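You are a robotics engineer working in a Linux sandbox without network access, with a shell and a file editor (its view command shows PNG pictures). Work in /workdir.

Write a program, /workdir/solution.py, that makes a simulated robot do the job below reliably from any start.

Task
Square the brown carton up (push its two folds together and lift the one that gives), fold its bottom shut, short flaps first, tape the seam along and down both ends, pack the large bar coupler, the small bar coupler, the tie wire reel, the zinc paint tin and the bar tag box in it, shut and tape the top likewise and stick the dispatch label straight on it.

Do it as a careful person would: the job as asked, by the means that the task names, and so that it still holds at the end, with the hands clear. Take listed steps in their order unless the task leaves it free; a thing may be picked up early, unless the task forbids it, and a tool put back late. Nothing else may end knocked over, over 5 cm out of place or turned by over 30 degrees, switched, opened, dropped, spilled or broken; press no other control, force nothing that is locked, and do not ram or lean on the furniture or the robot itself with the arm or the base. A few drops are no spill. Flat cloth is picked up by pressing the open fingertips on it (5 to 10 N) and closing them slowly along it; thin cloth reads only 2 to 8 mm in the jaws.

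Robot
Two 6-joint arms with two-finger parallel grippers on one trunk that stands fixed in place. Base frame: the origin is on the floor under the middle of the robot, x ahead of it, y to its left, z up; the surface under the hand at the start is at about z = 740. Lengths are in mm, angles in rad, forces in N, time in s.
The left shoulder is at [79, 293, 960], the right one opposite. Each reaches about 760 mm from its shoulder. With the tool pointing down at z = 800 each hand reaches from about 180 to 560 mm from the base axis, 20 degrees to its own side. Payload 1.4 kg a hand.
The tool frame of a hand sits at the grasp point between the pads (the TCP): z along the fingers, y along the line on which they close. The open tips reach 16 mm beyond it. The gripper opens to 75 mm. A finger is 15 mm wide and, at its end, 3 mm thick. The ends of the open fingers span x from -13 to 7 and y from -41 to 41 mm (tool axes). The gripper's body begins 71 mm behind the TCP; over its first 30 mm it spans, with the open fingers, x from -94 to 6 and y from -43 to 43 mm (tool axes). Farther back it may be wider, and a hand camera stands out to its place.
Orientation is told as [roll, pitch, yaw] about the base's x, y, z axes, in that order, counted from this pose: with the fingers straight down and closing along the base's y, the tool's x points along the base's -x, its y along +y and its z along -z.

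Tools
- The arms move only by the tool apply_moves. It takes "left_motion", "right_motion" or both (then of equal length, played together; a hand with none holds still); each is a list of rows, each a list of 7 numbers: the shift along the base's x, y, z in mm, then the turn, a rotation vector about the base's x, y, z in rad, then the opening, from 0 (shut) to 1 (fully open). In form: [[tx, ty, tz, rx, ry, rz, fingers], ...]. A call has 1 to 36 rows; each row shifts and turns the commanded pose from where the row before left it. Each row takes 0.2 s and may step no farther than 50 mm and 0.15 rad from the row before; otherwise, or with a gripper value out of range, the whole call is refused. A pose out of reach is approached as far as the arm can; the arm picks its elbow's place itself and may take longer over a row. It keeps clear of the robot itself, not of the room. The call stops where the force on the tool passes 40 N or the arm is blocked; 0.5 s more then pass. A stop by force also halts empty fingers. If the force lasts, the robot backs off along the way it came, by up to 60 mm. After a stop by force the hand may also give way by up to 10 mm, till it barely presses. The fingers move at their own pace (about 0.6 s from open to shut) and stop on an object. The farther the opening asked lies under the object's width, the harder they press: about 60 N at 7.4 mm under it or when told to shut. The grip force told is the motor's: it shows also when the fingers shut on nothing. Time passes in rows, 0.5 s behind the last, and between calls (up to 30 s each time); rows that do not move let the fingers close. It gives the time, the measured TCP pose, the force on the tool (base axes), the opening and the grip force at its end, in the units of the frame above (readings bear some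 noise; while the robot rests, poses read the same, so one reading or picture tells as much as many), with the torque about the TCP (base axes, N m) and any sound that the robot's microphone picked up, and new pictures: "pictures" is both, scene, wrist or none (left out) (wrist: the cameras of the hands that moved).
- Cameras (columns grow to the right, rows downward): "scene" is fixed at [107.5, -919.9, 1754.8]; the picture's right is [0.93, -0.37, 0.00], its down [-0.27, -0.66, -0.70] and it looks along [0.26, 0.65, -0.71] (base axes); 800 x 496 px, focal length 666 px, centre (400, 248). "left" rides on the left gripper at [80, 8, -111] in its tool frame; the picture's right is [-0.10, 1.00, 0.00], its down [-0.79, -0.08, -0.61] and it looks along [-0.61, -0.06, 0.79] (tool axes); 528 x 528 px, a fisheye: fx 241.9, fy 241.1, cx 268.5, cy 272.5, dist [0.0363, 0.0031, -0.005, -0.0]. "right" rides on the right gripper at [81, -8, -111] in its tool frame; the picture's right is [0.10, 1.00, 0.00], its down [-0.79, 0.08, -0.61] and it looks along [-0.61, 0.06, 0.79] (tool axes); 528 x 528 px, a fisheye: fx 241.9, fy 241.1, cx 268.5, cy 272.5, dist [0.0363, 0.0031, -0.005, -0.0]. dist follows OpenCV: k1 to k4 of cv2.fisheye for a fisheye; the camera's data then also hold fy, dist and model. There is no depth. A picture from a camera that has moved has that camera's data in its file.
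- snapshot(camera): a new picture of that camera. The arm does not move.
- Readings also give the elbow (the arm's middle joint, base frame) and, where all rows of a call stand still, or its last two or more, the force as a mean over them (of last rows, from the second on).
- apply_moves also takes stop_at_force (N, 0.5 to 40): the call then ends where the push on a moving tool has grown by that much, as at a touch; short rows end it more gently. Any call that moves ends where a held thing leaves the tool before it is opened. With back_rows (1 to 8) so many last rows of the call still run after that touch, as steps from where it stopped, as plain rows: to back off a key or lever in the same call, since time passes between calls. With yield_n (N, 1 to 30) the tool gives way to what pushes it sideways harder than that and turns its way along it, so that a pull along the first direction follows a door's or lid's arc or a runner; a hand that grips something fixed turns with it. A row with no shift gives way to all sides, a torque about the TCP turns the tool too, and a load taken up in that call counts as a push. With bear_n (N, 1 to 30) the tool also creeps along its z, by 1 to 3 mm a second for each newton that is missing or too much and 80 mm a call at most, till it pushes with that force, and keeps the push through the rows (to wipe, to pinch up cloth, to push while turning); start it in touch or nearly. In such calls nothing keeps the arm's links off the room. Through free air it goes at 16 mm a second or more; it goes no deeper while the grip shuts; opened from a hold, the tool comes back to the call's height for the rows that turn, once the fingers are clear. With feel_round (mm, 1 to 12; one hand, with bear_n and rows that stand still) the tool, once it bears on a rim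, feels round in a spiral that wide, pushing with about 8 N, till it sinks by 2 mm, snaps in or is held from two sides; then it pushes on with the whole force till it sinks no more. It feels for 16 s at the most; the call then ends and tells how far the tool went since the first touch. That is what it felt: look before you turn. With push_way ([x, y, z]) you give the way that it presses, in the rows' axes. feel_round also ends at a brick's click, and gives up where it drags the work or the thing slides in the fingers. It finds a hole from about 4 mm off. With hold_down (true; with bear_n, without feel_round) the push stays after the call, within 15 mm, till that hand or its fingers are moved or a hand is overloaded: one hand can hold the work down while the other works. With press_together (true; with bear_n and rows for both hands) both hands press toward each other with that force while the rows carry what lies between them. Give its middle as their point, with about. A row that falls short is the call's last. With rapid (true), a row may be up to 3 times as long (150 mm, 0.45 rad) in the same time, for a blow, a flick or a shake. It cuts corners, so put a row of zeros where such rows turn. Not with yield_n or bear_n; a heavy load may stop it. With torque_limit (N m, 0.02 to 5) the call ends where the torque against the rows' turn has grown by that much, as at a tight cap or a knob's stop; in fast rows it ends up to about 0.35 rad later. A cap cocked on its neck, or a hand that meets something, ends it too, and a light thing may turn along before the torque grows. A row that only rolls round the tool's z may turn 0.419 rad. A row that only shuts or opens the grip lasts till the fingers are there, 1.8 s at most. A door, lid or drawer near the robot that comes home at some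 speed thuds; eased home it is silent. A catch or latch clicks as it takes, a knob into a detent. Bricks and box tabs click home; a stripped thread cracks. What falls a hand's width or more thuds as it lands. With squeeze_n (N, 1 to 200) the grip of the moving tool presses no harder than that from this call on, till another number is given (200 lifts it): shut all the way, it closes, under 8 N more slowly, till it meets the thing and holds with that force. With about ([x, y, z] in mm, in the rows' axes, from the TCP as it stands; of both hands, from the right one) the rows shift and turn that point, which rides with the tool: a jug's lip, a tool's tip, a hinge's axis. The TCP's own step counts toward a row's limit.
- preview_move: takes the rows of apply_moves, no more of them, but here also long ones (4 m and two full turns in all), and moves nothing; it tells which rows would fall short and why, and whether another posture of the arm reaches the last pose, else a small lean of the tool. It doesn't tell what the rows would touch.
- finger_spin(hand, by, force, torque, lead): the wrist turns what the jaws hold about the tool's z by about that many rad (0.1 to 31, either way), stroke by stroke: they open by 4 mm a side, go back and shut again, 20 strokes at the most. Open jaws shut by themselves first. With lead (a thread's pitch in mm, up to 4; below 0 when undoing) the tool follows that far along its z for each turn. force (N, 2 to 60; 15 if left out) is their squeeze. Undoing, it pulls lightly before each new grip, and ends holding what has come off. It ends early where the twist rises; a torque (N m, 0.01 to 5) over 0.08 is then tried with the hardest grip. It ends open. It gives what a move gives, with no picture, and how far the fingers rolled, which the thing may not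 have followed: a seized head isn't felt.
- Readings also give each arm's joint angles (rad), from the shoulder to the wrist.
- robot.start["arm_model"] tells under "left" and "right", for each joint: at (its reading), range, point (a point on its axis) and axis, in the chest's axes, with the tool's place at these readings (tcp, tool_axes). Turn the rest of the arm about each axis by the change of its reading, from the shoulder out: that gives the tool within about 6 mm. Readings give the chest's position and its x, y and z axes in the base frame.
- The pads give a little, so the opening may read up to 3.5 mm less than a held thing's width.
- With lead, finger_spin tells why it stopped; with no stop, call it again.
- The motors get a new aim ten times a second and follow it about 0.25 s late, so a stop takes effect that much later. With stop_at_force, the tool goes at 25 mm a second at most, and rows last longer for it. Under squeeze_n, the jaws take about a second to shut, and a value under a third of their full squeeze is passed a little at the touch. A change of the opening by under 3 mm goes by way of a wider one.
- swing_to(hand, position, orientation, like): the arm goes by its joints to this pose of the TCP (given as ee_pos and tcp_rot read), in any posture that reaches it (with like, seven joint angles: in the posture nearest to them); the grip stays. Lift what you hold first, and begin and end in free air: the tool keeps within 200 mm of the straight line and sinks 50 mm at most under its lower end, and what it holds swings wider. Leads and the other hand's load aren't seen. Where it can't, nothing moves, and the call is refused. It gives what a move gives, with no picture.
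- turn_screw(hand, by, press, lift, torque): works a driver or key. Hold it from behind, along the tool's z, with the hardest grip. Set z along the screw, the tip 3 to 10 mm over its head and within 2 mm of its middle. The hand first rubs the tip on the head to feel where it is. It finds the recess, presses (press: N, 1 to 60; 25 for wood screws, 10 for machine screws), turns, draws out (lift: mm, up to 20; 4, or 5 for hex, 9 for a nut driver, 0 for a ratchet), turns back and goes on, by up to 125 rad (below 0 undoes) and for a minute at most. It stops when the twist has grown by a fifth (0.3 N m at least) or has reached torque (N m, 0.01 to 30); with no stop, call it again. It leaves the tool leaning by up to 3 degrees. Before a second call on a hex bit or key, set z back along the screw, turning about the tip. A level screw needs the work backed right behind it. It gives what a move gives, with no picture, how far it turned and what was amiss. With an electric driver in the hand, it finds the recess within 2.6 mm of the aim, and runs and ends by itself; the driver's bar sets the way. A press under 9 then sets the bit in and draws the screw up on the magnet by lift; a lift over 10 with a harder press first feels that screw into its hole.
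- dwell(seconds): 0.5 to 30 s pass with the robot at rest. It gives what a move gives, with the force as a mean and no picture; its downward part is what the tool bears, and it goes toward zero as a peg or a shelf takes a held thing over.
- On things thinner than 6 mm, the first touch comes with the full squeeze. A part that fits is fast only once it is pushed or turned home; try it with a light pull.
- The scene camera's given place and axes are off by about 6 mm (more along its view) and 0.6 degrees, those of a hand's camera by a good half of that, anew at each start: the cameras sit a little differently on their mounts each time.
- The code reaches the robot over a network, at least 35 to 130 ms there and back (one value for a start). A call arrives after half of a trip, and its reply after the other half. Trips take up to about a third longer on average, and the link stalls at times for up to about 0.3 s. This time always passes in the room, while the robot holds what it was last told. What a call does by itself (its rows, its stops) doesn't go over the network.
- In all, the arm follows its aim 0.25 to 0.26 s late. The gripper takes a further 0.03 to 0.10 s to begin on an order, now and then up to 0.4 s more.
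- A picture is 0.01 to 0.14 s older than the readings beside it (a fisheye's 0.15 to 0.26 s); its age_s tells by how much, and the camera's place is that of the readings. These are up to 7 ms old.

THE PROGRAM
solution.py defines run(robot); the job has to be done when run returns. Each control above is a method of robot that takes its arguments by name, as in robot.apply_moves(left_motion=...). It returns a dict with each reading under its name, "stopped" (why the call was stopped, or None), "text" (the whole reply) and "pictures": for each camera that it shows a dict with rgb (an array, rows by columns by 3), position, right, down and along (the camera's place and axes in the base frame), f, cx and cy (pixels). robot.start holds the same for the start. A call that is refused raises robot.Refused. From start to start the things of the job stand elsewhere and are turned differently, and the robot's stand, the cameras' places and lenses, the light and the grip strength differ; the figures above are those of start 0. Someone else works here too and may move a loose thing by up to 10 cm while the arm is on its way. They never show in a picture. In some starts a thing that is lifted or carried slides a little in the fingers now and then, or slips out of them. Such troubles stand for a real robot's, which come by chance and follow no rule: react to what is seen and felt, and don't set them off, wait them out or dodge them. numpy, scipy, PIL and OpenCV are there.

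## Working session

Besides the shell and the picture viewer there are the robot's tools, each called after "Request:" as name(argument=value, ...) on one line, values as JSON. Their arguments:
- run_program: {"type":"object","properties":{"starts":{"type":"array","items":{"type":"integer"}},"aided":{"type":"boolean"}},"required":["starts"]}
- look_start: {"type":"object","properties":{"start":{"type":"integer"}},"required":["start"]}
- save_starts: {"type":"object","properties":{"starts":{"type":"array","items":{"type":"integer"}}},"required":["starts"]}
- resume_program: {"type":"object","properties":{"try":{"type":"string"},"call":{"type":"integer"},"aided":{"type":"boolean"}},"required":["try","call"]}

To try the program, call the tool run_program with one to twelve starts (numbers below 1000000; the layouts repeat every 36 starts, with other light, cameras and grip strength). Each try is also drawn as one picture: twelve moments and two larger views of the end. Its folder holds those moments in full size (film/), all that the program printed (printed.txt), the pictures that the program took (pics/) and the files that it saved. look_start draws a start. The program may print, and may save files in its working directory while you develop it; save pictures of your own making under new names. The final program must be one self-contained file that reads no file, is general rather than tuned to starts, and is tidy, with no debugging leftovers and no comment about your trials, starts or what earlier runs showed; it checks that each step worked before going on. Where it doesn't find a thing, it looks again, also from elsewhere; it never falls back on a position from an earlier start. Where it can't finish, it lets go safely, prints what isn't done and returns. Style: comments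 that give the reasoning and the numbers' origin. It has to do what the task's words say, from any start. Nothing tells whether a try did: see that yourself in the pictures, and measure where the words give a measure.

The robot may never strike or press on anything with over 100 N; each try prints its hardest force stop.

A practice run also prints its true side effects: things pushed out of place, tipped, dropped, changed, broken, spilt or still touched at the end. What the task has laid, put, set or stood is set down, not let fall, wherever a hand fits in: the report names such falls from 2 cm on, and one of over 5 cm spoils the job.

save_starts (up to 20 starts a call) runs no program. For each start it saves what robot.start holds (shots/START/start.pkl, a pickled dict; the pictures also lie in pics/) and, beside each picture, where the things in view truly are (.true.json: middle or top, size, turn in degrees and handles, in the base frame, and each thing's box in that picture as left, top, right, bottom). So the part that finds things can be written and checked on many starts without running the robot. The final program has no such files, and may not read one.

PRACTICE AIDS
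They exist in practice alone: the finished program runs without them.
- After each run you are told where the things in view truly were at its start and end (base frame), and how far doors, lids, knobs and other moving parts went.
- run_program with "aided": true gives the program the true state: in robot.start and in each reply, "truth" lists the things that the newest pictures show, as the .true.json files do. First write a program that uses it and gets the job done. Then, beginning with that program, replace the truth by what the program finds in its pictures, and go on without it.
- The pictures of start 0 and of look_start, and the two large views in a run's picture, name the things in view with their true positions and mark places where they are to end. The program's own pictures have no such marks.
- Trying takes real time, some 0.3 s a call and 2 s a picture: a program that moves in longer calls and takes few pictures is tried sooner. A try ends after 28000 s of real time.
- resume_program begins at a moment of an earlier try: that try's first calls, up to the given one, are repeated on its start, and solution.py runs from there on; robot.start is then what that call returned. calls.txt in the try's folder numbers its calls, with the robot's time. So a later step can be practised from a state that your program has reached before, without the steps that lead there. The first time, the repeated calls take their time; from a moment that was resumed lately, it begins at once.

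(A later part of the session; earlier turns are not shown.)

```bash
cd /workdir; cat src/00_head.py src/10_geometry.py src/20_arm.py
```

```text
"""Erect, tape, pack, shut and label the brown carton with two light arms.

The arms are soft and read their own poses badly, so the program

* first calibrates both arms and all cameras on the outline of the flat carton,
* keeps a model of everything on the bench, which it fits to new pictures before it touches a
  thing and after each step, to see whether the step worked,
* asks for forces rather than positions wherever a hand presses on something.

Lengths are in mm, forces in N and torques in N m. Joint angles and rotation vectors are in rad,
all other angles in degrees. Sizes of the things and of the hand were measured in pictures.
"""
import copy
import itertools
import math
import re
from dataclasses import dataclass, field, replace
from functools import partial

import cv2
import numpy as np
from scipy.ndimage import gaussian_filter1d
from scipy.spatial.transform import Rotation

cv2.setNumThreads(1)

BENCH = 740.0  # height of the bench top, as the task gives it


class Setback(Exception):
    """A move or a step did not come out as it should."""
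# ---------------------------------------------------------------------------------------------
# Geometry
# ---------------------------------------------------------------------------------------------

def vec(*values):
    return np.array(values, float)


ZERO, UP = vec(0, 0, 0), vec(0, 0, 1)
DOWNWARD = np.diag([-1.0, 1.0, -1.0])  # the tool's axes at roll = pitch = yaw = 0


def sin(degrees):
    return math.sin(math.radians(degrees))


def cos(degrees):
    return math.cos(math.radians(degrees))


def norm(v):
    return np.linalg.norm(v, axis=-1)


def unit(v):
    return v / (norm(v)[..., None] + 1e-12)


def apart(one, other):
    return math.hypot(one.x - other.x, one.y - other.y)


def wrap(degrees, period=360):
    return (degrees + period / 2) % period - period / 2


def about(axis, radians):
    """Rotation matrices about the x (0), y (1) or z (2) axis, for one angle or for many."""
    i, j = (axis + 1) % 3, (axis + 2) % 3
    m = np.zeros(np.shape(radians) + (3, 3))
    m[..., axis, axis] = 1
    m[..., i, i] = m[..., j, j] = np.cos(radians)
    m[..., j, i] = np.sin(radians)
    m[..., i, j] = -m[..., j, i]
    return m


def rx(degrees):
    return about(0, math.radians(degrees))


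def ry(degrees):
    return about(1, math.radians(degrees))


def rz(degrees):
    return about(2, math.radians(degrees))


def rotation(vector):
    return Rotation.from_rotvec(vector).as_matrix()


def turn_between(old, new):
    """The rotation vector, in base axes, that takes the axes `old` to `new`."""
    return Rotation.from_matrix(new @ np.swapaxes(old, -1, -2)).as_rotvec()


def pointing(heading, dip, roll=0.0):
    """Tool axes with the fingers `dip` below level; at roll 0 the camera hangs under the hand."""
    return rz(heading) @ ry(dip - 90) @ DOWNWARD @ rz(roll)


@dataclass(frozen=True)
class Frame:
    origin: np.ndarray
    axes: np.ndarray

    def __call__(self, x, y, z):
        return self.origin + self.axes @ vec(x, y, z)

    def world(self, points):
        return self.origin + points @ self.axes.T

    def local(self, points):
        return (points - self.origin) @ self.axes

    def child(self, origin, axes=np.eye(3)):
        return Frame(self(*origin), self.axes @ axes)
# ---------------------------------------------------------------------------------------------
# The arms
# ---------------------------------------------------------------------------------------------

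# Link lengths and joint ranges follow from robot.start["arm_model"].
UPPER_ARM, FOREARM, FOREARM_BEND, WRIST, HAND, CRANK = 264.0, 252.24, 0.2402, 74.0, 166.2, 44.1
JOINT_MIN = vec(-2.583, -1.535, FOREARM_BEND + 0.1, -1.535, 0.035, -2.059)
JOINT_MAX = vec(3.019, 2.059, 3.054, 1.535, 3.106, 2.059)
STIFFNESS = vec(80, 80, 80, 10, 10, 10)  # N m per rad between a joint's command and its reading
MOST_GIVE = 0.33  # rad; a hand that is truly turned by 0.4 from its command counts as blocked
DRAG = 0.0045  # rad by which friction keeps a moving joint behind its command
LINK_WEIGHTS = (14.4, 9.6, 4.6, 9.8)  # upper arm, forearm, wrist and hand; only their ratio counts
FLEX_SHARE = vec(0, 0.3, 0.6, 1, 0, 0)  # the thinner a link, the more it bends unseen per N m
FULL_GAP = 75.0
TIP = vec(-1, 0, 16)  # the middle of the fingers' ends, in the tool frame

# What the readings do not show, and its likely size: six joint offsets, shift and tilt of the
# arm's foot, shift and tilt of the camera on the hand, and the links' flex (rad per N m).
FAULT_SPREAD = np.r_[[0.05] * 6, [8] * 3, [0.004] * 3, [2.5] * 3, [0.005] * 3, 0.0015]
USUAL_FAULTS = np.r_[np.zeros(18), 0.003]

# One finger as rows of balls: (z, thickness, radius, x of each ball), in the tool frame.
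FINGER_ROWS = ((13, 3, 3.5, (-1,)), (5, 4, 4.5, (-8, 1)), (-5, 6, 5.5, (-16, -6, 4)),
               (-18, 12, 8, (-27, -12, 3)), (-34, 21, 11.5, (-41, -20, 0)),
               (-55, 30, 15, (-77, -53, -29, -5)))
FINGERS = np.array([(x, side * (thick - r), z, r, side) for z, thick, r, xs in FINGER_ROWS
                    for x in xs for side in (-1, 1)])
PAD_BALLS = 12  # so many of the first balls make up the pads, which are meant to touch things
# The rest of the hand: slide plate, crank, motor, camera rod and camera.
HAND_BODY = np.array([(x, y, -78, 15) for x in (-80, -56, -32, -8) for y in (-29, 29)]
                     + [(-80, 0, -76, 15), (-8, 0, -76, 15), (-78, 0, -95, 14)]
                     + [(-CRANK, 0, z, 31) for z in (-105, -135, -166)]
                     + [(x, 0, -117, 9) for x in range(-4, 61, 13)] + [(85, 8, -117, 18)], float)
# The motor that stands out from the wrist, from the knuckle and in the wrist's axes.
WRIST_MOTOR = np.array([(-15, 0, -45, 36), (-62, 0, -8, 37), (-77, 0, 15, 18), (-77, 14, 3, 18),
                        (-77, -14, 3, 18)], float)
BOX_CORNERS = np.array(list(itertools.product((-1, 1), repeat=3)), float)


def headroom(axes, normal):
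    """How far the shut hand, apart from its pads, keeps from a plane that its tips touch."""
    balls = np.vstack([FINGERS[PAD_BALLS:, :4], HAND_BODY])
    return ((balls[:, :3] - TIP) @ (normal @ axes) - balls[:, 3]).min() + 3


@dataclass(frozen=True)
class Aim:
    """Where the point `at` of the tool is to be, and what the hand is to exert there."""
    point: np.ndarray
    axes: np.ndarray
    gap: float = 0.0
    force: np.ndarray = field(default_factory=ZERO.copy)
    at: np.ndarray = field(default_factory=TIP.copy)
    torque: np.ndarray = field(default_factory=ZERO.copy)

    @property
    def tool(self):
        return Frame(self.point - self.axes @ self.at, self.axes)

    def but(self, **changes):
        return replace(self, **changes)

    def shifted(self, step):
        return self.but(point=self.point + step)

    def eased(self):
        return self.but(force=ZERO, torque=ZERO)

    def back(self, distance):
        """The same pose drawn back along the fingers, without force."""
        return self.eased().shifted(-distance * self.axes[:, 2])

    def toward(self, goal, shares):
        """Aims on the straight way to `goal`."""
        start, turn = self.tool(*goal.at), turn_between(self.axes, goal.axes)
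        return [goal.but(point=start + s * (goal.point - start),
                         axes=rotation(s * turn) @ self.axes,
                         force=self.force + s * (goal.force - self.force),
                         torque=self.torque + s * (goal.torque - self.torque)) for s in shares]


@dataclass(frozen=True)
class Load:
    """A thing in a hand: its frame and the balls that cover it, both in the tool frame."""
    thing: object
    frame: Frame
    balls: np.ndarray
    weight: float
    centre: np.ndarray


class Posture:
    """The links of an arm at joint angles `q` (one row of six for each posture)."""

    def __init__(self, side, q):
        column, pitch = about(2, -side * q[:, 0]), q[:, 1] + q[:, 2]
        self.foot = np.broadcast_to(vec(60, 300 * side, 960), (len(q), 3))
        self.shoulder = self.foot + 20 * column[..., 0]
        self.elbow = self.shoulder + UPPER_ARM * (column @ about(1, q[:, 1]))[..., 2]
        self.wrist = self.elbow + FOREARM * (column @ about(1, pitch - FOREARM_BEND))[..., 2]
        self.forearm_root = self.elbow - 60 * (column @ about(1, pitch))[..., 0]
        self.lead_loop = self.elbow + column @ about(1, pitch) @ vec(-96, 0, 44)
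        self.wrist_axes = column @ about(1, pitch + q[:, 3])
        self.knuckle = self.wrist + WRIST * self.wrist_axes[..., 2]
        self.axes = (self.wrist_axes @ about(0, -side * (q[:, 4] - math.pi / 2))
                     @ about(2, -side * q[:, 5]))
        self.tcp = self.knuckle + self.axes @ vec(CRANK, 0, HAND)
        self.pivots = np.stack([self.foot, self.shoulder, self.elbow, self.wrist,
                                self.knuckle, self.knuckle], 1)
        self.hinges = np.stack([-side * column[..., 2]] + [column[..., 1]] * 3
                               + [-side * self.wrist_axes[..., 0], -side * self.axes[..., 2]], 1)

    def torques(self, points, forces, torques=ZERO):
        """The joint torques with which the arm exerts these forces at these points."""
        moments = np.cross(points[:, None] - self.pivots, forces[..., None, :]) / 1000
        return ((moments + torques[..., None, :]) * self.hinges).sum(-1)

    def own_weight(self):
        """The joint torques that hold the arm itself up."""
        middles = ((self.shoulder + self.elbow) / 2, (self.elbow + self.wrist) / 2,
                   0.2 * self.wrist + 0.8 * self.knuckle, self.knuckle + 56 * self.axes[..., 2])
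        return sum(self.torques(middle, weight * UP) * (np.arange(6) <= last)
                   for middle, weight, last in zip(middles, LINK_WEIGHTS, (1, 2, 3, 5)))


class Arm:
    """One arm. All poses and joint angles are true ones unless they are called `read`."""

    def __init__(self, name):
        self.name = name
        self.side = 1 if name == "left" else -1
        self.faults = USUAL_FAULTS.copy()
        self.aim = None  # what it was last asked for
        self.sent = None  # the command that the robot holds for it, in read coordinates
        self.adrift = False  # a call has ended early, so that command is known only roughly
        self.effort = np.zeros(6)  # joint torques asked for beyond the arm's own weight
        self.lead = np.zeros(6)  # what is added to the command against the expected friction
        self.trim = np.zeros(6)  # and what is added because the readings showed it missing
        self.read = np.zeros(6)
        self.gap = FULL_GAP
        self.load = None

    def inverse(self, tcp, axes):
        """Joint angles for many poses, and how far (rad) each keeps from the joints' ends."""
        knuckle = tcp - axes @ vec(CRANK, 0, HAND) - vec(60, 300 * self.side, 960)
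        azimuth = np.arctan2(knuckle[:, 1], knuckle[:, 0])
        local = about(2, -azimuth) @ axes
        pitch = (np.arctan2(local[:, 0, 2], local[:, 2, 2]) + 0.8) % (2 * math.pi) - 0.8
        lean = -np.arcsin(np.clip(local[:, 1, 2], -1, 1))
        local = about(0, -lean) @ about(1, -pitch) @ local
        roll = np.arctan2(local[:, 1, 0], local[:, 0, 0])
        out = norm(knuckle[:, :2]) - 20 - WRIST * np.sin(pitch)
        up = knuckle[:, 2] - WRIST * np.cos(pitch)
        stretch = (out ** 2 + up ** 2 - UPPER_ARM ** 2 - FOREARM ** 2) / (2 * UPPER_ARM * FOREARM)
        bend = np.arccos(np.clip(stretch, -1, 1))
        lift = np.arctan2(out, up) - np.arctan2(FOREARM * np.sin(bend),
                                                UPPER_ARM + FOREARM * np.cos(bend))
        elbow = bend + FOREARM_BEND
        q = np.stack([-self.side * azimuth, lift, elbow, pitch - lift - elbow,
                      math.pi / 2 - self.side * lean, -self.side * roll], 1)
        return q, np.minimum(q - JOINT_MIN, JOINT_MAX - q).min(1) - np.maximum(stretch - 1, 0)

    def footing(self, faults=None):
        """The frame in which the ideal arm stands: shifted and tilted about its foot."""
        faults = self.faults if faults is None else faults
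        foot, tilt = vec(60, 300 * self.side, 960), rotation(faults[9:12])
        return Frame(foot + faults[6:9] - tilt @ foot, tilt)

    def solve(self, aims):
        footing = self.footing()
        axes = np.array([aim.axes for aim in aims])
        tcp = np.array([aim.point - aim.axes @ aim.at for aim in aims])
        return self.inverse(footing.local(tcp), footing.axes.T @ axes)

    def efforts(self, q, aims):
        """The joint torques that carry the load and exert what the aims ask for, or can have."""
        posture = Posture(self.side, q)
        effort = posture.torques(*(np.array([getattr(aim, part) for aim in aims])
                                   for part in ("point", "force", "torque")))
        give, off = ((turns[..., None] * posture.hinges).sum(1)
                     for turns in (effort / STIFFNESS, self.commands(q, 0) - q))
        most = MOST_GIVE - (unit(give) * off).sum(1)
        effort *= (most / np.maximum(norm(give), most))[:, None]
        if self.load:
            effort += posture.torques(posture.tcp + posture.axes @ self.load.centre,
                                      self.load.weight * UP)
        return effort

    def strain(self, q, effort):
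        return -FLEX_SHARE * (Posture(self.side, q).own_weight() + effort)

    def commands(self, q, effort):
        """Read joint angles to command so that the soft arm gets to `q` and exerts `effort`."""
        return q - self.faults[:6] - self.faults[18] * self.strain(q, effort) + effort / STIFFNESS

    def true_joints(self, read=None, effort=None, faults=None):
        read = self.read[None] if read is None else read
        effort = self.effort[None] if effort is None else effort
        faults = self.faults if faults is None else faults
        return read + faults[:6] + faults[18] * self.strain(read, effort)

    def tools(self, q, faults=None):
        posture, footing = Posture(self.side, q), self.footing(faults)
        return [footing.child(tcp, axes) for tcp, axes in zip(posture.tcp, posture.axes)]

    @property
    def tool(self):
        """Where the tool is now."""
        return self.tools(self.true_joints())[0]

    def holds(self, *names):
        return self.load is not None and self.load.thing.name in names

    @property
    def lag(self):
        """How far the point that was last aimed with is from its aim."""
        return self.tool(*self.aim.at) - self.aim.point

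    def told_balls(self, aims):
        """The arm as the robot checks it against itself: at its commands, and without a load."""
        q = self.solve(aims)[0]
        ideal = Arm(self.name)
        balls = np.concatenate(ideal.balls(self.commands(q, self.efforts(q, aims)), self.gap), 1)
        return balls[:, balls[0, :, 3] > 12]

    def balls(self, q, gaps):
        """Balls (x, y, z, radius) that cover the hand with its load, and the arm's links."""
        posture, footing = Posture(self.side, q), self.footing()
        parts = [FINGERS[:, :4], HAND_BODY * vec(1, self.side, 1, 1)]
        hand = np.tile(np.vstack(parts + ([self.load.balls] if self.load else [])), (len(q), 1, 1))
        hand[:, :len(FINGERS), 1] += np.reshape(gaps, (-1, 1)) / 2 * FINGERS[:, 4]
        hand[..., :3] = posture.tcp[:, None] + hand[..., :3] @ np.swapaxes(posture.axes, 1, 2)
        links = [(posture.shoulder + s * (posture.elbow - posture.shoulder), 46)
                 for s in (0, 0.2, 0.4, 0.6, 0.8, 1)]
        links += [(posture.forearm_root + s * (posture.wrist - posture.forearm_root), 38)
                  for s in (0, 0.2, 0.4, 0.6, 0.8, 1)]
        links += [(posture.knuckle + posture.wrist_axes @ ball[:3], ball[3]) for ball in WRIST_MOTOR]
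        links += [(posture.lead_loop, 46)]
        links = np.stack([np.c_[centre, np.full(len(q), r)] for centre, r in links], 1)
        for group in (hand, links):
            group[..., :3] = footing.world(group[..., :3])
        return hand, links
```

```bash
cd /workdir; cat src/30_things.py; cat src/58_handle.py src/90_run.py
```

```text
# ---------------------------------------------------------------------------------------------
# The things on the bench
# ---------------------------------------------------------------------------------------------

@dataclass(frozen=True)
class Prism:
    """A convex outline (anticlockwise, in the frame's x and y) drawn out to +-`half` along z."""
    name: str
    frame: Frame
    outline: np.ndarray
    half: float

    @property
    def extent(self):
        return np.r_[np.abs(self.outline).max(0), self.half]

    @property
    def round(self):
        return len(self.outline) > 8

    def distance(self, points):
        """From the points to the box, or for a round outline the cylinder, that holds it."""
        local = self.frame.local(points)
        if self.round:
            beyond = np.stack([norm(local[..., :2]), np.abs(local[..., 2])], -1) - self.extent[1:]
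        else:
            beyond = np.abs(local) - self.extent
        return norm(np.maximum(beyond, 0)) + np.minimum(beyond.max(-1), 0)

    def hull(self):
        """Points all over its sides."""
        ring = np.vstack(np.linspace(self.outline, np.roll(self.outline, 1, 0),
                                     24 // len(self.outline), endpoint=False))
        return self.frame.world(np.vstack([np.c_[ring, np.full(len(ring), z)]
                                           for z in np.linspace(-self.half, self.half, 4)]))

    def balls(self):
        """Balls (x, y, z, radius) that nearly fill it."""
        radius = max(self.extent.min(), 8)
        reach = np.maximum(self.extent - radius, 0)
        spots = np.array(list(itertools.product(*(
            np.linspace(-r, r, 1 + math.ceil(1.5 * r / radius)) for r in reach))))
        if self.round:
            spots[:, :2] *= np.minimum(reach[0] / (norm(spots[:, :2]) + 1e-9), 1)[:, None]
        return np.c_[self.frame.world(spots), np.full(len(spots), radius + 2)]


def block(name, frame, size):
    corners = np.array([(1, 1), (-1, 1), (-1, -1), (1, -1)]) * vec(*size[:2]) / 2
    return Prism(name, frame, corners, size[2] / 2)


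def rod(name, frame, diameter, length, sides=20):
    angles = np.arange(sides) * 2 * math.pi / sides
    return Prism(name, frame, diameter / 2 * np.c_[np.cos(angles), np.sin(angles)], length / 2)


LARGE, SMALL, REEL, TIN, TAGS = ("large bar coupler", "small bar coupler", "tie wire reel",
                                 "zinc paint tin", "bar tag box")
GUN, LABEL, FEEDER = "tape gun", "dispatch label", "label feeder"
# Length, width and height. A thing's own x runs along its length.
SIZES = {LARGE: (60, 37, 32), SMALL: (50, 30, 26), REEL: (56, 56, 30), TIN: (52, 52, 40),
         TAGS: (75, 45, 30), GUN: (127, 20, 58), FEEDER: (118, 120, 75), LABEL: (114, 76, 0.4)}
GOODS = LARGE, SMALL, REEL, TIN, TAGS
WEIGHTS = {LARGE: 3.2, SMALL: 1.5, REEL: 1.5, TIN: 1.2, TAGS: 0.6, GUN: 4.0}  # as the wrist tells
# The gun's length, width and frame are those of its handle, with x toward the nose.
ROLLER, ROLLER_RADIUS = vec(227.5, -32, 0), 12.0
TAPE_ROLL, GUN_CENTRE = vec(125, 26.5, 0), vec(112, 15, 0)
LABEL_LEAD = 26.0  # the label's middle lies so far before the feeder's; 24 mm of it stand free
# All things lie flat at first. One that slips out of the fingers may come to lie otherwise.
# The last two are the gun standing on the end of its handle and on the rim of its roll or roller.
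FLAT, ON_SIDE, ON_END, ON_BACK, ON_ROLL, ON_ROLLER = range(6)
LIES = np.eye(3), rx(90), rz(90) @ ry(-90) @ rx(180), rx(180), ry(-21) @ rx(-90), ry(-6.7) @ rx(90)
OTHER_LIES = {LARGE: [ON_END], SMALL: [ON_END], REEL: [ON_SIDE], TIN: [ON_SIDE],
              TAGS: [ON_SIDE, ON_END], GUN: [ON_BACK, ON_ROLL, ON_ROLLER], FEEDER: []}
# The robot's own beam and mast.
TRUNK = (block("trunk", Frame(vec(35, 0, 823), np.eye(3)), (250, 900, 60)),
         rod("trunk", Frame(vec(-59, 0, 1300), np.eye(3)), 70, 900))


@dataclass(frozen=True)
class Thing:
    name: str
    x: float
    y: float
    yaw: float
    foot: float = BENCH
    lie: int = FLAT

    @property
    def size(self):
        return np.abs(LIES[self.lie]) @ SIZES[self.name]

    @property
    def round(self):
        """Whether it looks the same from all sides."""
        return self.name in (REEL, TIN) and self.lie == FLAT

    @property
    def frame(self):
        return Frame(vec(self.x, self.y, self.foot + self.size[2] / 2), rz(self.yaw))

    @property
    def centre(self):
        """Its centre of gravity, in its frame."""
        return LIES[self.lie] @ GUN_CENTRE * (self.name == GUN)

    def changed(self, by):
        return replace(self, x=self.x + by[0], y=self.y + by[1], yaw=self.yaw + by[2])

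    def taken(self, held):
        """The thing as a hand's load, lying at the frame `held` in it."""
        return Load(self, held, np.vstack([prism.balls() for prism in self.prisms(held)]),
                    WEIGHTS[self.name], held.world(self.centre))

    def prisms(self, frame=None):
        name, frame = self.name, (frame or self.frame).child(ZERO, LIES[self.lie])
        if name == GUN:  # its side plate matters only when that is on top
            return [block(name, frame, (127, 20, 28)),
                    rod(name, frame.child(TAPE_ROLL), 106, 49),
                    rod(name, frame.child(ROLLER), 2 * ROLLER_RADIUS, 52),
                    block(name, frame.child((135, 0, -27)), (180, 62, 2))][:3 + (self.lie != FLAT)]
        length, width, height = SIZES[name]
        if name in (LARGE, SMALL):  # hexagonal bars lying on a flat
            return [rod(name, frame.child(ZERO, rz(90) @ rx(90)), width, length, 6)]
        if name in (REEL, TIN):
            return [rod(name, frame, width, height)]
        label = block(name, frame.child((LABEL_LEAD, 0, height / 2)), SIZES[LABEL])
        return [block(name, frame, SIZES[name]), label][:1 + (name == FEEDER)]


LENGTH, WIDTH, CARD, FLAP = 240.0, 170.0, 3.5, 86.0  # inside sizes, card thickness, flap depth
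LONG_RIM, SHORT_RIM = 50.5, 47.0  # from the walls' middle to the long and short flaps' creases
FLOOR = BENCH + 2 * CARD
SIDES = ("left", "right", "near", "far")
OPEN, SHUT = (0.0,) * 4, (90.0,) * 4


@dataclass(frozen=True)
class Carton:
    """The carton. Its frame is in the middle of the four walls: x to the far long wall, y to the
    left end and z out of the upper mouth. When it is `lying`, that mouth faces the robot and the
    far wall is on top. `corner` is 2 degrees when it is flat and 90 when it is square."""
    x: float
    y: float
    yaw: float
    lying: bool = True
    corner: float = 2.0
    upper: tuple = OPEN  # how far the flaps are folded in, in the order of SIDES
    lower: tuple = OPEN
    name = "carton"

    @property
    def frame(self):
        if self.lying:
            height = CARD + WIDTH / 2 * sin(self.corner)
        else:
            height = LONG_RIM + max(CARD / 2, FLAP * cos(min(self.lower[2:])))
        return Frame(vec(self.x, self.y, BENCH + height), rz(self.yaw) @ ry(-90 * self.lying))

    @property
    def ground(self):
        """The level frame on the bench under the carton's middle."""
        return Frame(vec(self.x, self.y, BENCH), rz(self.yaw))

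    @property
    def taped(self):
        return SHUT in (self.upper, self.lower)

    def changed(self, by):
        """The carton with x, y, yaw and, if given, its corner changed by so much."""
        return replace(self, x=self.x + by[0], y=self.y + by[1], yaw=self.yaw + by[2],
                       corner=max(self.corner + sum(by[3:]), 1))

    def covers(self, points):
        return (np.abs(self.ground.local(points)[..., :2]) < (WIDTH / 2, LENGTH / 2)).all(-1)

    def folded(self, **angles):
        return replace(self, upper=tuple(map(angles.get, SIDES, self.upper)))

    def wall(self, side):
        """The frame in the middle of a wall: x out of the carton, y along the wall, z as ours."""
        across = vec(sin(self.corner), -cos(self.corner), 0)
        middle, heading = {"left": (vec(0, LENGTH / 2, 0), self.corner),
                           "right": (vec(0, -LENGTH / 2, 0), self.corner + 180),
                           "near": (-WIDTH / 2 * across, 180), "far": (WIDTH / 2 * across, 0)}[side]
        return self.frame.child(middle, rz(heading)).child((CARD / 2, 0, 0))

    def flap(self, side, angle, end=1):
        """The frame in the middle of a flap's crease: x out of its outer face, z to its edge."""
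        rim = SHORT_RIM if side in SIDES[:2] else LONG_RIM
        return self.wall(side).child((0, 0, end * rim), rx(90 - 90 * end) @ ry(-angle))

    def prisms(self):
        parts = []
        for i, side in enumerate(SIDES):
            span, rim = (WIDTH, SHORT_RIM) if i < 2 else (LENGTH, LONG_RIM)
            parts.append(block(f"carton {side} wall", self.wall(side), (CARD, span, 2 * rim)))
            for end, word, angles in ((1, "upper", self.upper), (-1, "lower", self.lower)):
                middle = self.flap(side, angles[i], end).child((0, 0, FLAP / 2))
                parts.append(block(f"carton {word} {side} flap", middle, (CARD, span - 6, FLAP)))
        return parts
# ---------------------------------------------------------------------------------------------
# Handling things
# ---------------------------------------------------------------------------------------------

def line_up(rig, relook, way, choices, arms, cost=None, **rules):
    """Bring the hands to the beginning of the best way(arm, *choice) and look from there. It
    returns each arm's choice, once the thing that relook(views) finds has stayed in its place."""
    for _ in range(4):
        chosen, beside = {}, len(arms) == 1
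        for arm in arms[::-1]:
            chosen[arm] = rig.best(arm, partial(way, arm), choices(arm) if callable(choices) else choices,
                                   cost, **{"beside": beside, **rules})
            beside = way(arm, *chosen[arm])[::2]
        rig.travel({arm: way(arm, *chosen[arm])[0] for arm in arms})
        before = {arm: arm.aim for arm in rig.arms}
        relook(look(rig, *[arm.name for arm in arms]))
        strayed = [arm for arm in rig.arms if arm.aim is not before[arm]]  # for a second look
        park(rig, *[arm for arm in strayed if arm not in arms])
        starts = {arm: way(arm, *chosen[arm])[0] for arm in arms}
        if all(norm(aim.point - before[arm].point) < 12
               and norm(turn_between(aim.axes, before[arm].axes)) < 0.15 for arm, aim in starts.items()):
            rig.travel({arm: starts[arm] for arm in arms if arm in strayed})
            return chosen
    raise Setback("the thing does not stay in its place")


def park(rig, *arms):
    rig.travel({arm: PARKED[arm.name] for arm in arms
                if norm(arm.aim.point - PARKED[arm.name].point) > 1})


def lower(rig, arm, way, *more):
    """Go down a way, with a halt to make sure of the aim before its last 20 mm."""
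    low = [aim for aim in way if aim.point[2] < way[-1].point[2] + 20]
    rig.move({arm: way[:-len(low)]})
    rig.settle(arm, within=2)
    rig.move({arm: [*low, *more]}, 45)


def take(rig, arm, name, width, held, down, *up):
    """Come down around a thing, grasp it and lift it."""
    rig.fallen.append(name)  # if this goes wrong, it does not lie as it seemed to
    lower(rig, arm, down)
    if arm.lag[2] > 9:
        raise Setback(f"a finger has come down on the {name}")
    rig.grasp(arm, rig.things[name], width, held)
    rig.fallen.pop()
    rig.move({arm: [aim.but(gap=0) for aim in up]}, 60)


def put(rig, arm, thing, down, up):
    """Set the load down as `thing` by the way `down`, and leave it by the way `up`. The gun's
    heavy nose may have sagged in the fingers, and is pressed level."""
    press, sag = (6, 25) if thing.name == GUN else (2.5, 12)
    lower(rig, arm, [aim.but(gap=0) for aim in down], down[-1].but(gap=0, force=-press * UP))
    if arm.lag[2] > sag + 10 * rig.attempt:
        raise Setback(f"the {thing.name} has come down on something")
    rig.release(arm, thing, down[-1].gap)
    rig.move({arm: up})
# ---------------------------------------------------------------------------------------------
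# The job
# ---------------------------------------------------------------------------------------------

ATTEMPTS = 8
# Each step takes up the work from whatever state an earlier attempt at it has left.
STEPS = (("find the things", survey),
         ("square the carton up", square_up),
         ("stand it with its bottom up", stand_up),
         ("fold the bottom in", fold_in),
         ("tape the bottom", tape),
         ("turn the carton over", turn_over),
         *[(f"pack the {name}", partial(pack, name=name)) for name in GOODS],
         ("fold the top in", fold_in),
         ("tape the top", tape),
         ("lay the label on", lay_label),
         ("press the label down", press_label))


def back_out(rig, arm):
    """A way out of a tight spot, in steps toward more room; in doubt up and backward."""
    steps = unit(np.array(list(itertools.product((-1, 0, 1), (-1, 0, 1), (0, 1))), float))
    way = [arm.aim]
    for _ in range(12):
        tries = [way[-1].shifted(20 * step).but(axes=ry(tilt) @ way[-1].axes)
                 for tilt in (0, -5) for step in steps]
        room = rig.rate(arm, [[aim] for aim in tries], enough=40)
        bias = steps @ (5 * UP - 4 * way[-1].axes[:, 2])
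        best = np.argmax(room + np.r_[bias, bias - 2])
        way.append(tries[best])
        if len(way) > 3 and room[best] > 30:
            break
    return way


def let_go(rig):
    """Take the forces off, and bring the hands into the open."""
    rig.move({arm: [Aim(arm.tool(*TIP), arm.tool.axes, arm.aim.gap)] for arm in rig.arms}, 40)
    for arm in rig.arms:
        if not arm.load and arm.aim.gap < arm.gap - 1.5:  # the fingers pinch something
            rig.grip(arm, min(arm.gap + 20, FULL_GAP))
    for arm in rig.arms:
        if rig.rate(arm, [[arm.aim]], enough=40)[0] < 30:
            rig.move({arm: back_out(rig, arm)}, 60)


def recover(rig):
    """After a setback, free the hands and see how the carton now is."""
    let_go(rig)
    if rig.bench is None:
        return
    if rig.left.holds(*GOODS):
        leave(rig, rig.left)
    park(rig, *[arm for arm in rig.arms if not arm.load])
    locate_carton(rig, look(rig, "left", "right"), *rig.maybe)
    while rig.fallen:
        find_fallen(rig, rig.fallen[-1])
        rig.fallen.pop()


def carry_out(rig, task, step):
    """Try a step until it works; it returns whether it did."""
    for rig.attempt in range(ATTEMPTS):
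        try:
            if rig.attempt:
                recover(rig)
            rig.maybe = ()
            step(rig)
            return True
        except Setback as setback:
            print(f"{task}: {setback}")
            failed(rig, setback)  # DEV
    return False


def clear_away(rig):
    """Lay down what the hands still hold, and take them away from the work."""
    for arm in rig.arms:
        if arm.holds(GUN):
            return_gun(rig)
        elif arm.holds(*GOODS):
            leave(rig, arm)
    park(rig, *rig.arms)


def finish(rig, cleanly):
    for _ in range(3):
        try:
            if not cleanly:
                let_go(rig)
            clear_away(rig)
            return
        except Setback as setback:
            print(f"clearing away: {setback}")
            cleanly = False


def run(robot):
    rig, left_over = Rig(robot), list(STEPS)
    while left_over and carry_out(rig, *left_over[0]):
        left_over.pop(0)
    finish(rig, not left_over)
    print("Not done: " + "; ".join(task for task, _ in left_over) if left_over else "All done.")
```

```bash
cd /workdir; cat src/40_motion.py
```

```text
# ---------------------------------------------------------------------------------------------
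# Moving
# ---------------------------------------------------------------------------------------------

ROW_TIME, ROWS_PER_CALL = 0.2, 36
ROW_SHIFT, ROW_TURN = 45.0, 0.135  # nine tenths of what apply_moves allows in one row
FAR = 80.0  # clearances beyond this are all alike
ROBOT_BERTH = 15.0  # the robot refuses poses that come near itself, so keep further from it
JOINT_BERTH = vec(0.1, 0.1, 0.45, 0.2, 0.2, 0.2)  # the robot follows badly with a straight elbow
PARKED = {name: Aim(vec(390, 290 * side, 1240), pointing(-15 * side, 25))  # out of all ways
          for name, side in (("left", 1), ("right", -1))}


def between(first, second):
    """The least distance between two sets of balls, for each posture."""
    a, b = first[..., :3] - vec(400, 0, 900), second[..., :3] - vec(400, 0, 900)
    squares = ((a ** 2).sum(-1)[..., None] + (b ** 2).sum(-1)[..., None, :]
               - 2 * a @ np.swapaxes(b, -1, -2))
    return (np.sqrt(np.maximum(squares, 0)) - first[..., 3:] - second[..., None, :, 3]).min((1, 2))


class Rig:
    """The robot and what is known of the things around it."""

    def __init__(self, robot):
        self.robot = robot
        self.arms = self.left, self.right = Arm("left"), Arm("right")
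        self.things = {}  # by name; a thing that is in a hand is that arm's load instead
        self.fixtures = []  # other shapes to keep clear of
        self.bench = None  # a prism whose outline is the bench top's
        self.random = np.random.default_rng(0)
        self.attempt = 0  # how often the present step has failed
        self.maybe = ()  # how else the carton may lie, should the present move go wrong
        self.gun_home = None  # where the gun belongs
        self.tape_laid = False  # the gun has done its run, but is not yet back there
        self.fallen = []  # the names of things that may have tumbled and are yet to be found
        self.label = None  # the label's frame, once it lies on the carton
        self.scene_faults = np.zeros(6)  # shift and tilt of the scene camera, in its own axes
        self.casts = {}  # each camera's colour cast
        self.take(robot.start)
        for arm in self.arms:
            arm.sent = arm.read
            self.reset(arm, arm.gap)

    @property
    def carton(self):
        return self.things[Carton.name]

    @property
    def loose(self):
        return [thing for name, thing in self.things.items() if name in GOODS and thing.foot < FLOOR]

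    @property
    def packed(self):
        return [thing for name, thing in self.things.items() if name in GOODS and thing.foot >= FLOOR]

    def note(self, thing):
        if thing.name == Carton.name:  # what is packed goes along
            for good in self.packed:
                x, y, _ = thing.ground.world(self.carton.ground.local(good.frame.origin))
                self.note(replace(good, x=x, y=y, yaw=good.yaw + thing.yaw - self.carton.yaw))
        self.things[thing.name] = thing
        return thing

    def other(self, arm):
        return self.right if arm is self.left else self.left

    def take(self, reply):
        """Take over the readings of a reply."""
        for arm in self.arms:
            axes = Rotation.from_euler("xyz", reply[arm.name + "_tcp_rot"]).as_matrix() @ DOWNWARD
            arm.read = arm.inverse(vec(*reply[arm.name + "_ee_pos"])[None], axes[None])[0][0]
            arm.gap = float(reply[arm.name + "_finger_gap"])

    def reset(self, arm, gap):
        """Go on from where the arm stands."""
        arm.effort = arm.lead = arm.trim = np.zeros(6)
        arm.aim = Aim(arm.tool(*TIP), arm.tool.axes, min(gap, FULL_GAP))

    # -- clearance ------------------------------------------------------------------------------

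    def obstacles(self, ignore=()):
        shapes = [prism for thing in self.things.values() for prism in thing.prisms()]
        return [shape for shape in shapes + self.fixtures if not shape.name.startswith(ignore)]

    def gauge(self, arm, ignore=(), touch=(), beside=True):
        """A function of joint angles and gaps that tells how much room the arm has there.

        Shapes whose names begin as in `ignore` do not count, those in `touch` (and the "bench")
        do not count for the pads. `beside` lists the other arm's aims; True takes it where it is
        and False leaves it out."""
        shapes = [(shape, 0) for shape in self.obstacles(ignore)]
        shapes += [(shape, ROBOT_BERTH) for shape in TRUNK]
        bounds = [shape.frame.world(BOX_CORNERS * shape.extent) for shape, _ in shapes]
        other = self.other(arm)
        if beside:
            aims = [other.aim] if beside is True else beside
            others = np.vstack(np.concatenate(other.balls(other.solve(aims)[0], other.gap), 1))
            others = others[others[:, 3] > 7]

        def room(q, gaps):
            hand, links = arm.balls(q, np.maximum(gaps, arm.gap) if arm.load else gaps)
            balls = np.concatenate([hand, links[:, 3:]], 1)
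            pads = np.arange(balls.shape[1]) < PAD_BALLS
            pads[len(FINGERS) + len(HAND_BODY):hand.shape[1]] = True  # the load touches, too
            free = balls[..., 2] - balls[..., 3] - BENCH
            if "bench" in touch:
                free[:, pads] = FAR
            low, high = balls[..., :3] - balls[..., 3:] - FAR, balls[..., :3] + balls[..., 3:] + FAR
            for (shape, berth), corners in zip(shapes, bounds):
                near = ((high > corners.min(0)) & (low < corners.max(0))).all(-1)
                if shape.name.startswith(touch):
                    near[:, pads] = False
                if near.any():
                    some = balls[near]
                    free[near] = np.minimum(free[near],
                                            shape.distance(some[:, :3]) - some[:, 3] - berth)
            stout = balls[0, :, 3] > 7
            own = between(hand[:, stout[:hand.shape[1]]], links[:, :10]) - ROBOT_BERTH
            free = np.where(own > 0, free.min(1), np.minimum(free.min(1), own))
            if beside:
                free = np.minimum(free, between(balls[:, stout], others) - ROBOT_BERTH)
            return free
        return room

    def rate(self, arm, ways, enough=20.0, beside=True, **rules):
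        """For each way (a list of aims) the least room on it, up to `enough`. Nearness to the
        joints' ends counts alike: 0.1 rad is worth 10 mm."""
        aims = [aim for way in ways for aim in way]
        q, spare = arm.solve(aims)
        command = arm.commands(q, arm.efforts(q, aims))
        # Near full stretch a radian of the elbow is worth few millimetres.
        spare = np.minimum(spare + 0.05, np.minimum((command - JOINT_MIN) * vec(1, 1, 0.4, 1, 1, 1),
                                                    JOINT_MAX - command).min(1))
        starts = np.cumsum([0] + [len(way) for way in ways[:-1]])
        scores = np.minimum(100 * spare - 1000 * np.maximum(0.03 - spare, 0), enough)
        reachable = np.minimum.reduceat(scores, starts) > 0
        check = np.flatnonzero(np.repeat(reachable, [len(way) for way in ways]))
        gaps, room = np.array([aim.gap for aim in aims]), self.gauge(arm, beside=beside, **rules)
        other = self.other(arm)
        others = [other.told_balls([other.aim] if beside is True else beside)] if beside else []
        for chunk in filter(len, np.array_split(check, len(check) // 300 + 1)):
            told = arm.told_balls([aims[i] for i in chunk])
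            own = ([between(told, np.vstack(balls)) for balls in others]
                   + [(shape.distance(told[..., :3]) - told[..., 3]).min(1) for shape in TRUNK])
            scores[chunk] = np.min([scores[chunk], room(q[chunk], gaps[chunk]),
                                    np.min(own, 0) - ROBOT_BERTH], 0)
        return np.minimum.reduceat(scores, starts) - 100 * ~reachable

    def best(self, arm, make, choices, cost=None, least=0.0, **rules):
        """The choice for which make(*choice) is the roomiest way, less its cost (in mm)."""
        choices = list(choices)
        scores = self.rate(arm, [make(*choice) for choice in choices], **rules)
        costs = np.array([cost(*choice) if cost else 0 for choice in choices])
        if scores.max() < least:
            raise Setback(f"the {arm.name} hand has no room ({scores.max():.0f} mm at best)")
        return choices[int(np.argmax(np.where(scores >= least, scores - costs, -np.inf)))]

    def hunt(self, merits, choices, spread, widths, count=60, keep=5):
        """Keep the best of the choices (rows of numbers) and draw new ones around them, by each of
        the widths times `spread` in turn. It returns the best merit and its choice."""
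        choices = np.array(choices, float)
        scores = merits(choices)
        for width in widths:
            top = np.argsort(-scores)[:keep]
            new = self.random.normal(choices[np.resize(top, count)], width * spread)
            choices, scores = np.vstack([choices[top], new]), np.r_[scores[top], merits(new)]
        return scores.max(), choices[scores.argmax()]

    # -- playing rows ---------------------------------------------------------------------------

    def play(self, tracks):
        """Send tracks {arm: (joint angles, efforts, gaps)} of equal length as rows."""
        commands = {}
        for arm, (q, effort, _) in tracks.items():
            command = arm.commands(q, effort) + arm.trim
            for row, step in zip(command, np.diff(q, axis=0, prepend=arm.solve([arm.aim])[0])):
                arm.lead = np.clip(arm.lead + 1.5 * step, -DRAG, DRAG)
                row += arm.lead
            commands[arm] = np.vstack([arm.sent, np.clip(command, JOINT_MIN + 0.02, JOINT_MAX - 0.02)])
        # Cut up any step that would be too long for one row.
        parts = 1
        for arm, command in commands.items():
            posture = Posture(arm.side, command)
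            parts = np.maximum(parts, np.ceil(np.maximum(
                norm(np.diff(posture.tcp, axis=0)) / (ROW_SHIFT + 2),
                norm(turn_between(posture.axes[:-1], posture.axes[1:])) / (ROW_TURN + 0.005))))
        times = np.concatenate([i + np.arange(1, n + 1) / n for i, n in enumerate(parts)])
        for some in np.array_split(times, math.ceil(len(times) / ROWS_PER_CALL)):
            self.send({arm: (np.stack([np.interp(some, range(len(c)), c) for c in command.T], 1),
                             tracks[arm][2][np.ceil(some).astype(int) - 1])
                       for arm, command in commands.items()})
        for arm, (_, effort, _) in tracks.items():
            arm.effort = effort[-1]

    def send(self, rows, missed=0.0):
        """Call apply_moves with {arm: (joint angles to command, gaps)}. A row that falls short is
        the call's last; the rest follow as long as no more than 12 mm have been `missed` in all."""
        motions = {}
        for arm, (command, gaps) in rows.items():
            posture = Posture(arm.side, np.vstack([arm.sent, command]))
            motions[arm.name + "_motion"] = np.c_[
                np.diff(posture.tcp, axis=0), turn_between(posture.axes[:-1], posture.axes[1:]),
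                np.clip(gaps, 0, FULL_GAP) / FULL_GAP].round(6).tolist()
        try:
            reply = self.robot.apply_moves(**motions)
        except self.robot.Refused as refusal:
            raise self.halted(f"refused: {refusal}") from None
        short = "; ".join(f"{key}: {reply[key]}" for key in reply if "out of reach" in key)
        done = max(map(int, re.findall(r"row (\d+)", short)), default=len(gaps))
        missed += sum(float(shift) + 100 * float(turn)
                      for shift, turn in re.findall(r"([\d.]+) mm and ([\d.]+) rad", short))
        for arm, (command, _) in rows.items():
            arm.sent = command[done - 1]
            arm.adrift |= arm.name in short
        self.heed(reply, [short] * (missed > 12))
        if done < len(gaps):
            self.send({arm: [part[done:] for part in row] for arm, row in rows.items()}, missed)

    def heed(self, reply, troubles):
        """Take over a reply, and raise a setback if it tells of a stop or a slip."""
        self.take(reply)
        for arm in self.arms:
            if reply["stopped"]:  # this sets the commands of both hands back to where they are
                arm.sent = arm.read
            if arm.holds(GUN, *GOODS) and arm.gap < 10:  # they are at least 20 mm thick
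                x, y, _ = arm.tool.world(arm.load.frame.origin)
                thing, arm.load = replace(arm.load.thing, x=x, y=y, foot=BENCH), None
                self.fallen.append(self.note(thing).name)
                troubles.append(f"the {thing.name} has slipped out of the fingers")
        if troubles or reply["stopped"]:
            raise self.halted("; ".join(troubles) or reply["stopped"])

    def halted(self, why):
        for arm in self.arms:
            self.reset(arm, 0.0 if arm.load or (arm.aim.gap == 0 and arm.gap < 8) else arm.gap)
            arm.adrift = True
        return Setback(why)

    def move(self, ways, speed=80.0):
        """Lead the hands along straight lines through their aims, {arm: aims}, in step."""
        last = {arm: arm.aim for arm in ways}
        samples = {arm: [] for arm in ways}
        for i in range(max(map(len, ways.values()))):
            goals = {arm: way[min(i, len(way) - 1)] for arm, way in ways.items()}
            # A turn counts as the way of a point 120 mm out, a change of force as the 5 mm
            # per N by which the arm gives.
            length = max(max(norm(goal.point - last[arm].tool(*goal.at)),
                             120 * norm(turn_between(last[arm].axes, goal.axes)),
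                             5 * norm(goal.force - last[arm].force)) for arm, goal in goals.items())
            count = max(1, math.ceil(length / (speed * ROW_TIME)))
            for arm, goal in goals.items():
                samples[arm] += last[arm].toward(goal, np.arange(1, count + 1) / count)
            last = goals
        tracks = {}
        for arm, aims in samples.items():
            q, spare = arm.solve(aims)
            if spare.min() < -0.14:
                raise Setback(f"the {arm.name} hand cannot reach")
            tracks[arm] = q, arm.efforts(q, aims), np.array([aim.gap for aim in aims])
        self.play(tracks)
        for arm in ways:
            arm.aim = last[arm]

    def grip(self, arm, gap):
        """Work the fingers alone; such a row lasts until they are there."""
        self.send({arm: ([arm.sent] * 2, [gap] * 2)})
        arm.aim = arm.aim.but(gap=gap)

    def grasp(self, arm, thing, width, held):
        """Shut the fingers on a thing, which then lies at the frame `held` in the hand."""
        self.grip(arm, 0)
        print(f"  grasp {thing.name} {arm.gap:.1f} of {width:.0f}")  # DEV
        if not -6 < arm.gap - width < 5:  # the pads give by up to 3.5 mm
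            raise Setback(f"the fingers have missed the {thing.name}")
        self.things.pop(thing.name, None)
        arm.load = thing.taken(held)

    def release(self, arm, thing, gap):
        """Open the fingers on a load that has been set down as `thing`."""
        self.grip(arm, gap)
        arm.load, arm.aim = None, arm.aim.eased()
        self.note(thing)

    def settle(self, *arms, within=1.5):
        """In free air, add to the commands what friction has kept the joints from doing."""
        for _ in range(2):
            late = [arm for arm in arms if norm(arm.lag) > within]
            if not late:
                return
            for arm in late:
                missing = arm.solve([arm.aim])[0][0] - arm.true_joints()[0]
                arm.trim = np.clip(arm.trim + 0.8 * missing, -0.04, 0.04)
            self.move({arm: [arm.aim] for arm in late})

    # -- free travel ----------------------------------------------------------------------------

    def route(self, arm, goal, berth, **rules):
        """Corner postures of a free way to `goal`: two random trees, then cut short."""
        ends = arm.solve([arm.aim, goal])[0]
        gap, gauge = max(arm.aim.gap, goal.gap), self.gauge(arm, **rules)

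        def room(q):
            """What is carried stays over the bench, so that it cannot fall on the floor."""
            if not arm.holds(GUN, *GOODS):
                return gauge(q, gap)
            posture = Posture(arm.side, q)
            centres = arm.footing().world(posture.tcp + posture.axes @ arm.load.centre)
            return np.minimum(gauge(q, gap), berth - 30 - self.bench.distance(centres))

        tight = np.minimum(room(ends), berth) - 1.5

        def free(a, b):
            """Near a tight end the way need only be as roomy as that end."""
            q = np.linspace(a, b, int(np.abs(b - a) @ vec(25, 25, 20, 12, 9, 5)) + 2)
            need = (tight + 30 * norm(q[:, None] - ends)).min(1)
            return (room(q) >= np.minimum(need, berth)).all()

        if free(*ends):
            return ends
        trees = [[[ends[0]]], [[ends[1]]]]  # each tree is a list of ways from its root
        for turn in range(900):
            tree, facing = trees[turn % 2], trees[1 - turn % 2]
            slack = vec(0.5, 0.7, 0.7, 0.8, 0.6, 0.6) * min(0.2 + turn / 150, 1.2)  # short ways first
            target = self.random.uniform(
                *np.clip([ends.min(0) - slack, ends.max(0) + slack],
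                         JOINT_MIN + arm.faults[:6] + JOINT_BERTH,
                         JOINT_MAX + arm.faults[:6] - JOINT_BERTH))
            way = min(tree, key=lambda w: norm(w[-1] - target))
            new = way[-1] + unit(target - way[-1]) * min(norm(target - way[-1]),
                                                         self.random.uniform(0.1, 0.7))
            if not free(way[-1], new):
                continue
            tree.append(way + [new])
            rest = min(facing, key=lambda w: norm(w[-1] - new))
            if free(new, rest[-1]):
                corners = (way + [new] + rest[::-1])[::1 - 2 * (turn % 2)]
                break
        else:
            raise Setback(f"the {arm.name} arm finds no free way")
        for _ in range(25):
            i, j = sorted(self.random.choice(len(corners) - 1, 2, replace=False))
            a, b = (corners[k] + self.random.random() * (corners[k + 1] - corners[k])
                    for k in (i, j))
            if free(a, b):
                corners = corners[:i + 1] + [a, b] + corners[j + 1:]
        return np.array(corners)

    def travel(self, goals, berth=25.0, pace=1.0, ignore=()):
        """Bring the hands to their goals, {arm: aim}, through free air: together if they then
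        keep apart, else one after the other."""
        if len(goals) == 2:
            try:
                routes = {arm: self.route(arm, goal, berth, ignore=ignore, beside=False)
                          for arm, goal in goals.items()}
                tracks = self.paced(routes, pace)
                gaps = between(*(np.concatenate(arm.balls(tracks[arm], FULL_GAP), 1)
                                 for arm in self.arms))
                if gaps.min() >= min(berth + ROBOT_BERTH, gaps[0] - 2, gaps[-1] - 2):
                    return self.follow(tracks, goals)
            except Setback:
                pass
            first = max(goals, key=lambda arm: self.rate(arm, [[goals[arm]]], enough=FAR)[0])
            for arm in (first, self.other(first)):
                self.travel({arm: goals[arm]}, berth, pace, ignore)
            return None
        routes = {arm: self.route(arm, goal, berth, ignore=ignore) for arm, goal in goals.items()}
        return self.follow(self.paced(routes, pace), goals) if goals else None

    @staticmethod
    def paced(routes, pace):
        """The routes cut into equally many rows, with a gentle start and end."""
        fine, clocks = {}, {}
        for arm, corners in routes.items():
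            fine[arm] = np.vstack([np.linspace(a, b, 12) for a, b in zip(corners, corners[1:])])
            posture = Posture(arm.side, fine[arm])
            clocks[arm] = np.r_[0, np.cumsum(1e-6 + np.maximum.reduce([
                norm(np.diff(posture.tcp, axis=0)) / ROW_SHIFT,
                norm(turn_between(posture.axes[:-1], posture.axes[1:])) / ROW_TURN,
                np.abs(np.diff(fine[arm], axis=0)).max(1) / 0.2]))]
        count = math.ceil(max(clock[-1] for clock in clocks.values()) / pace)
        shares = np.r_[np.arange(count) + 0.6, count] / count
        return {arm: np.stack([np.interp(shares * clock[-1], clock, q) for q in fine[arm].T], 1)
                for arm, clock in clocks.items()}

    def follow(self, tracks, goals):
        for arm in tracks:
            arm.trim = np.zeros(6)
            self.anchor(arm)
        self.play({arm: (q, arm.efforts(q, [goals[arm].eased()] * len(q)),
                         np.full(len(q), goals[arm].gap)) for arm, q in tracks.items()})
        for arm, goal in goals.items():
            arm.aim = goal.eased()
            self.anchor(arm)

    def anchor(self, arm):
        """Rows are relative, so after a stop tell the robot the command outright."""
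        if not arm.adrift or self.rate(arm, [[arm.aim]], enough=FAR)[0] < 8:
            return
        posture = Posture(arm.side, arm.sent[None])
        angles = Rotation.from_matrix(posture.axes[0] @ DOWNWARD).as_euler("xyz")
        try:
            self.heed(self.robot.swing_to(hand=arm.name, position=posture.tcp[0].tolist(),
                                          orientation=angles.tolist(),
                                          like=np.insert(arm.sent, 2, 0).tolist()), [])
            arm.adrift = False
        except self.robot.Refused:
            pass
```

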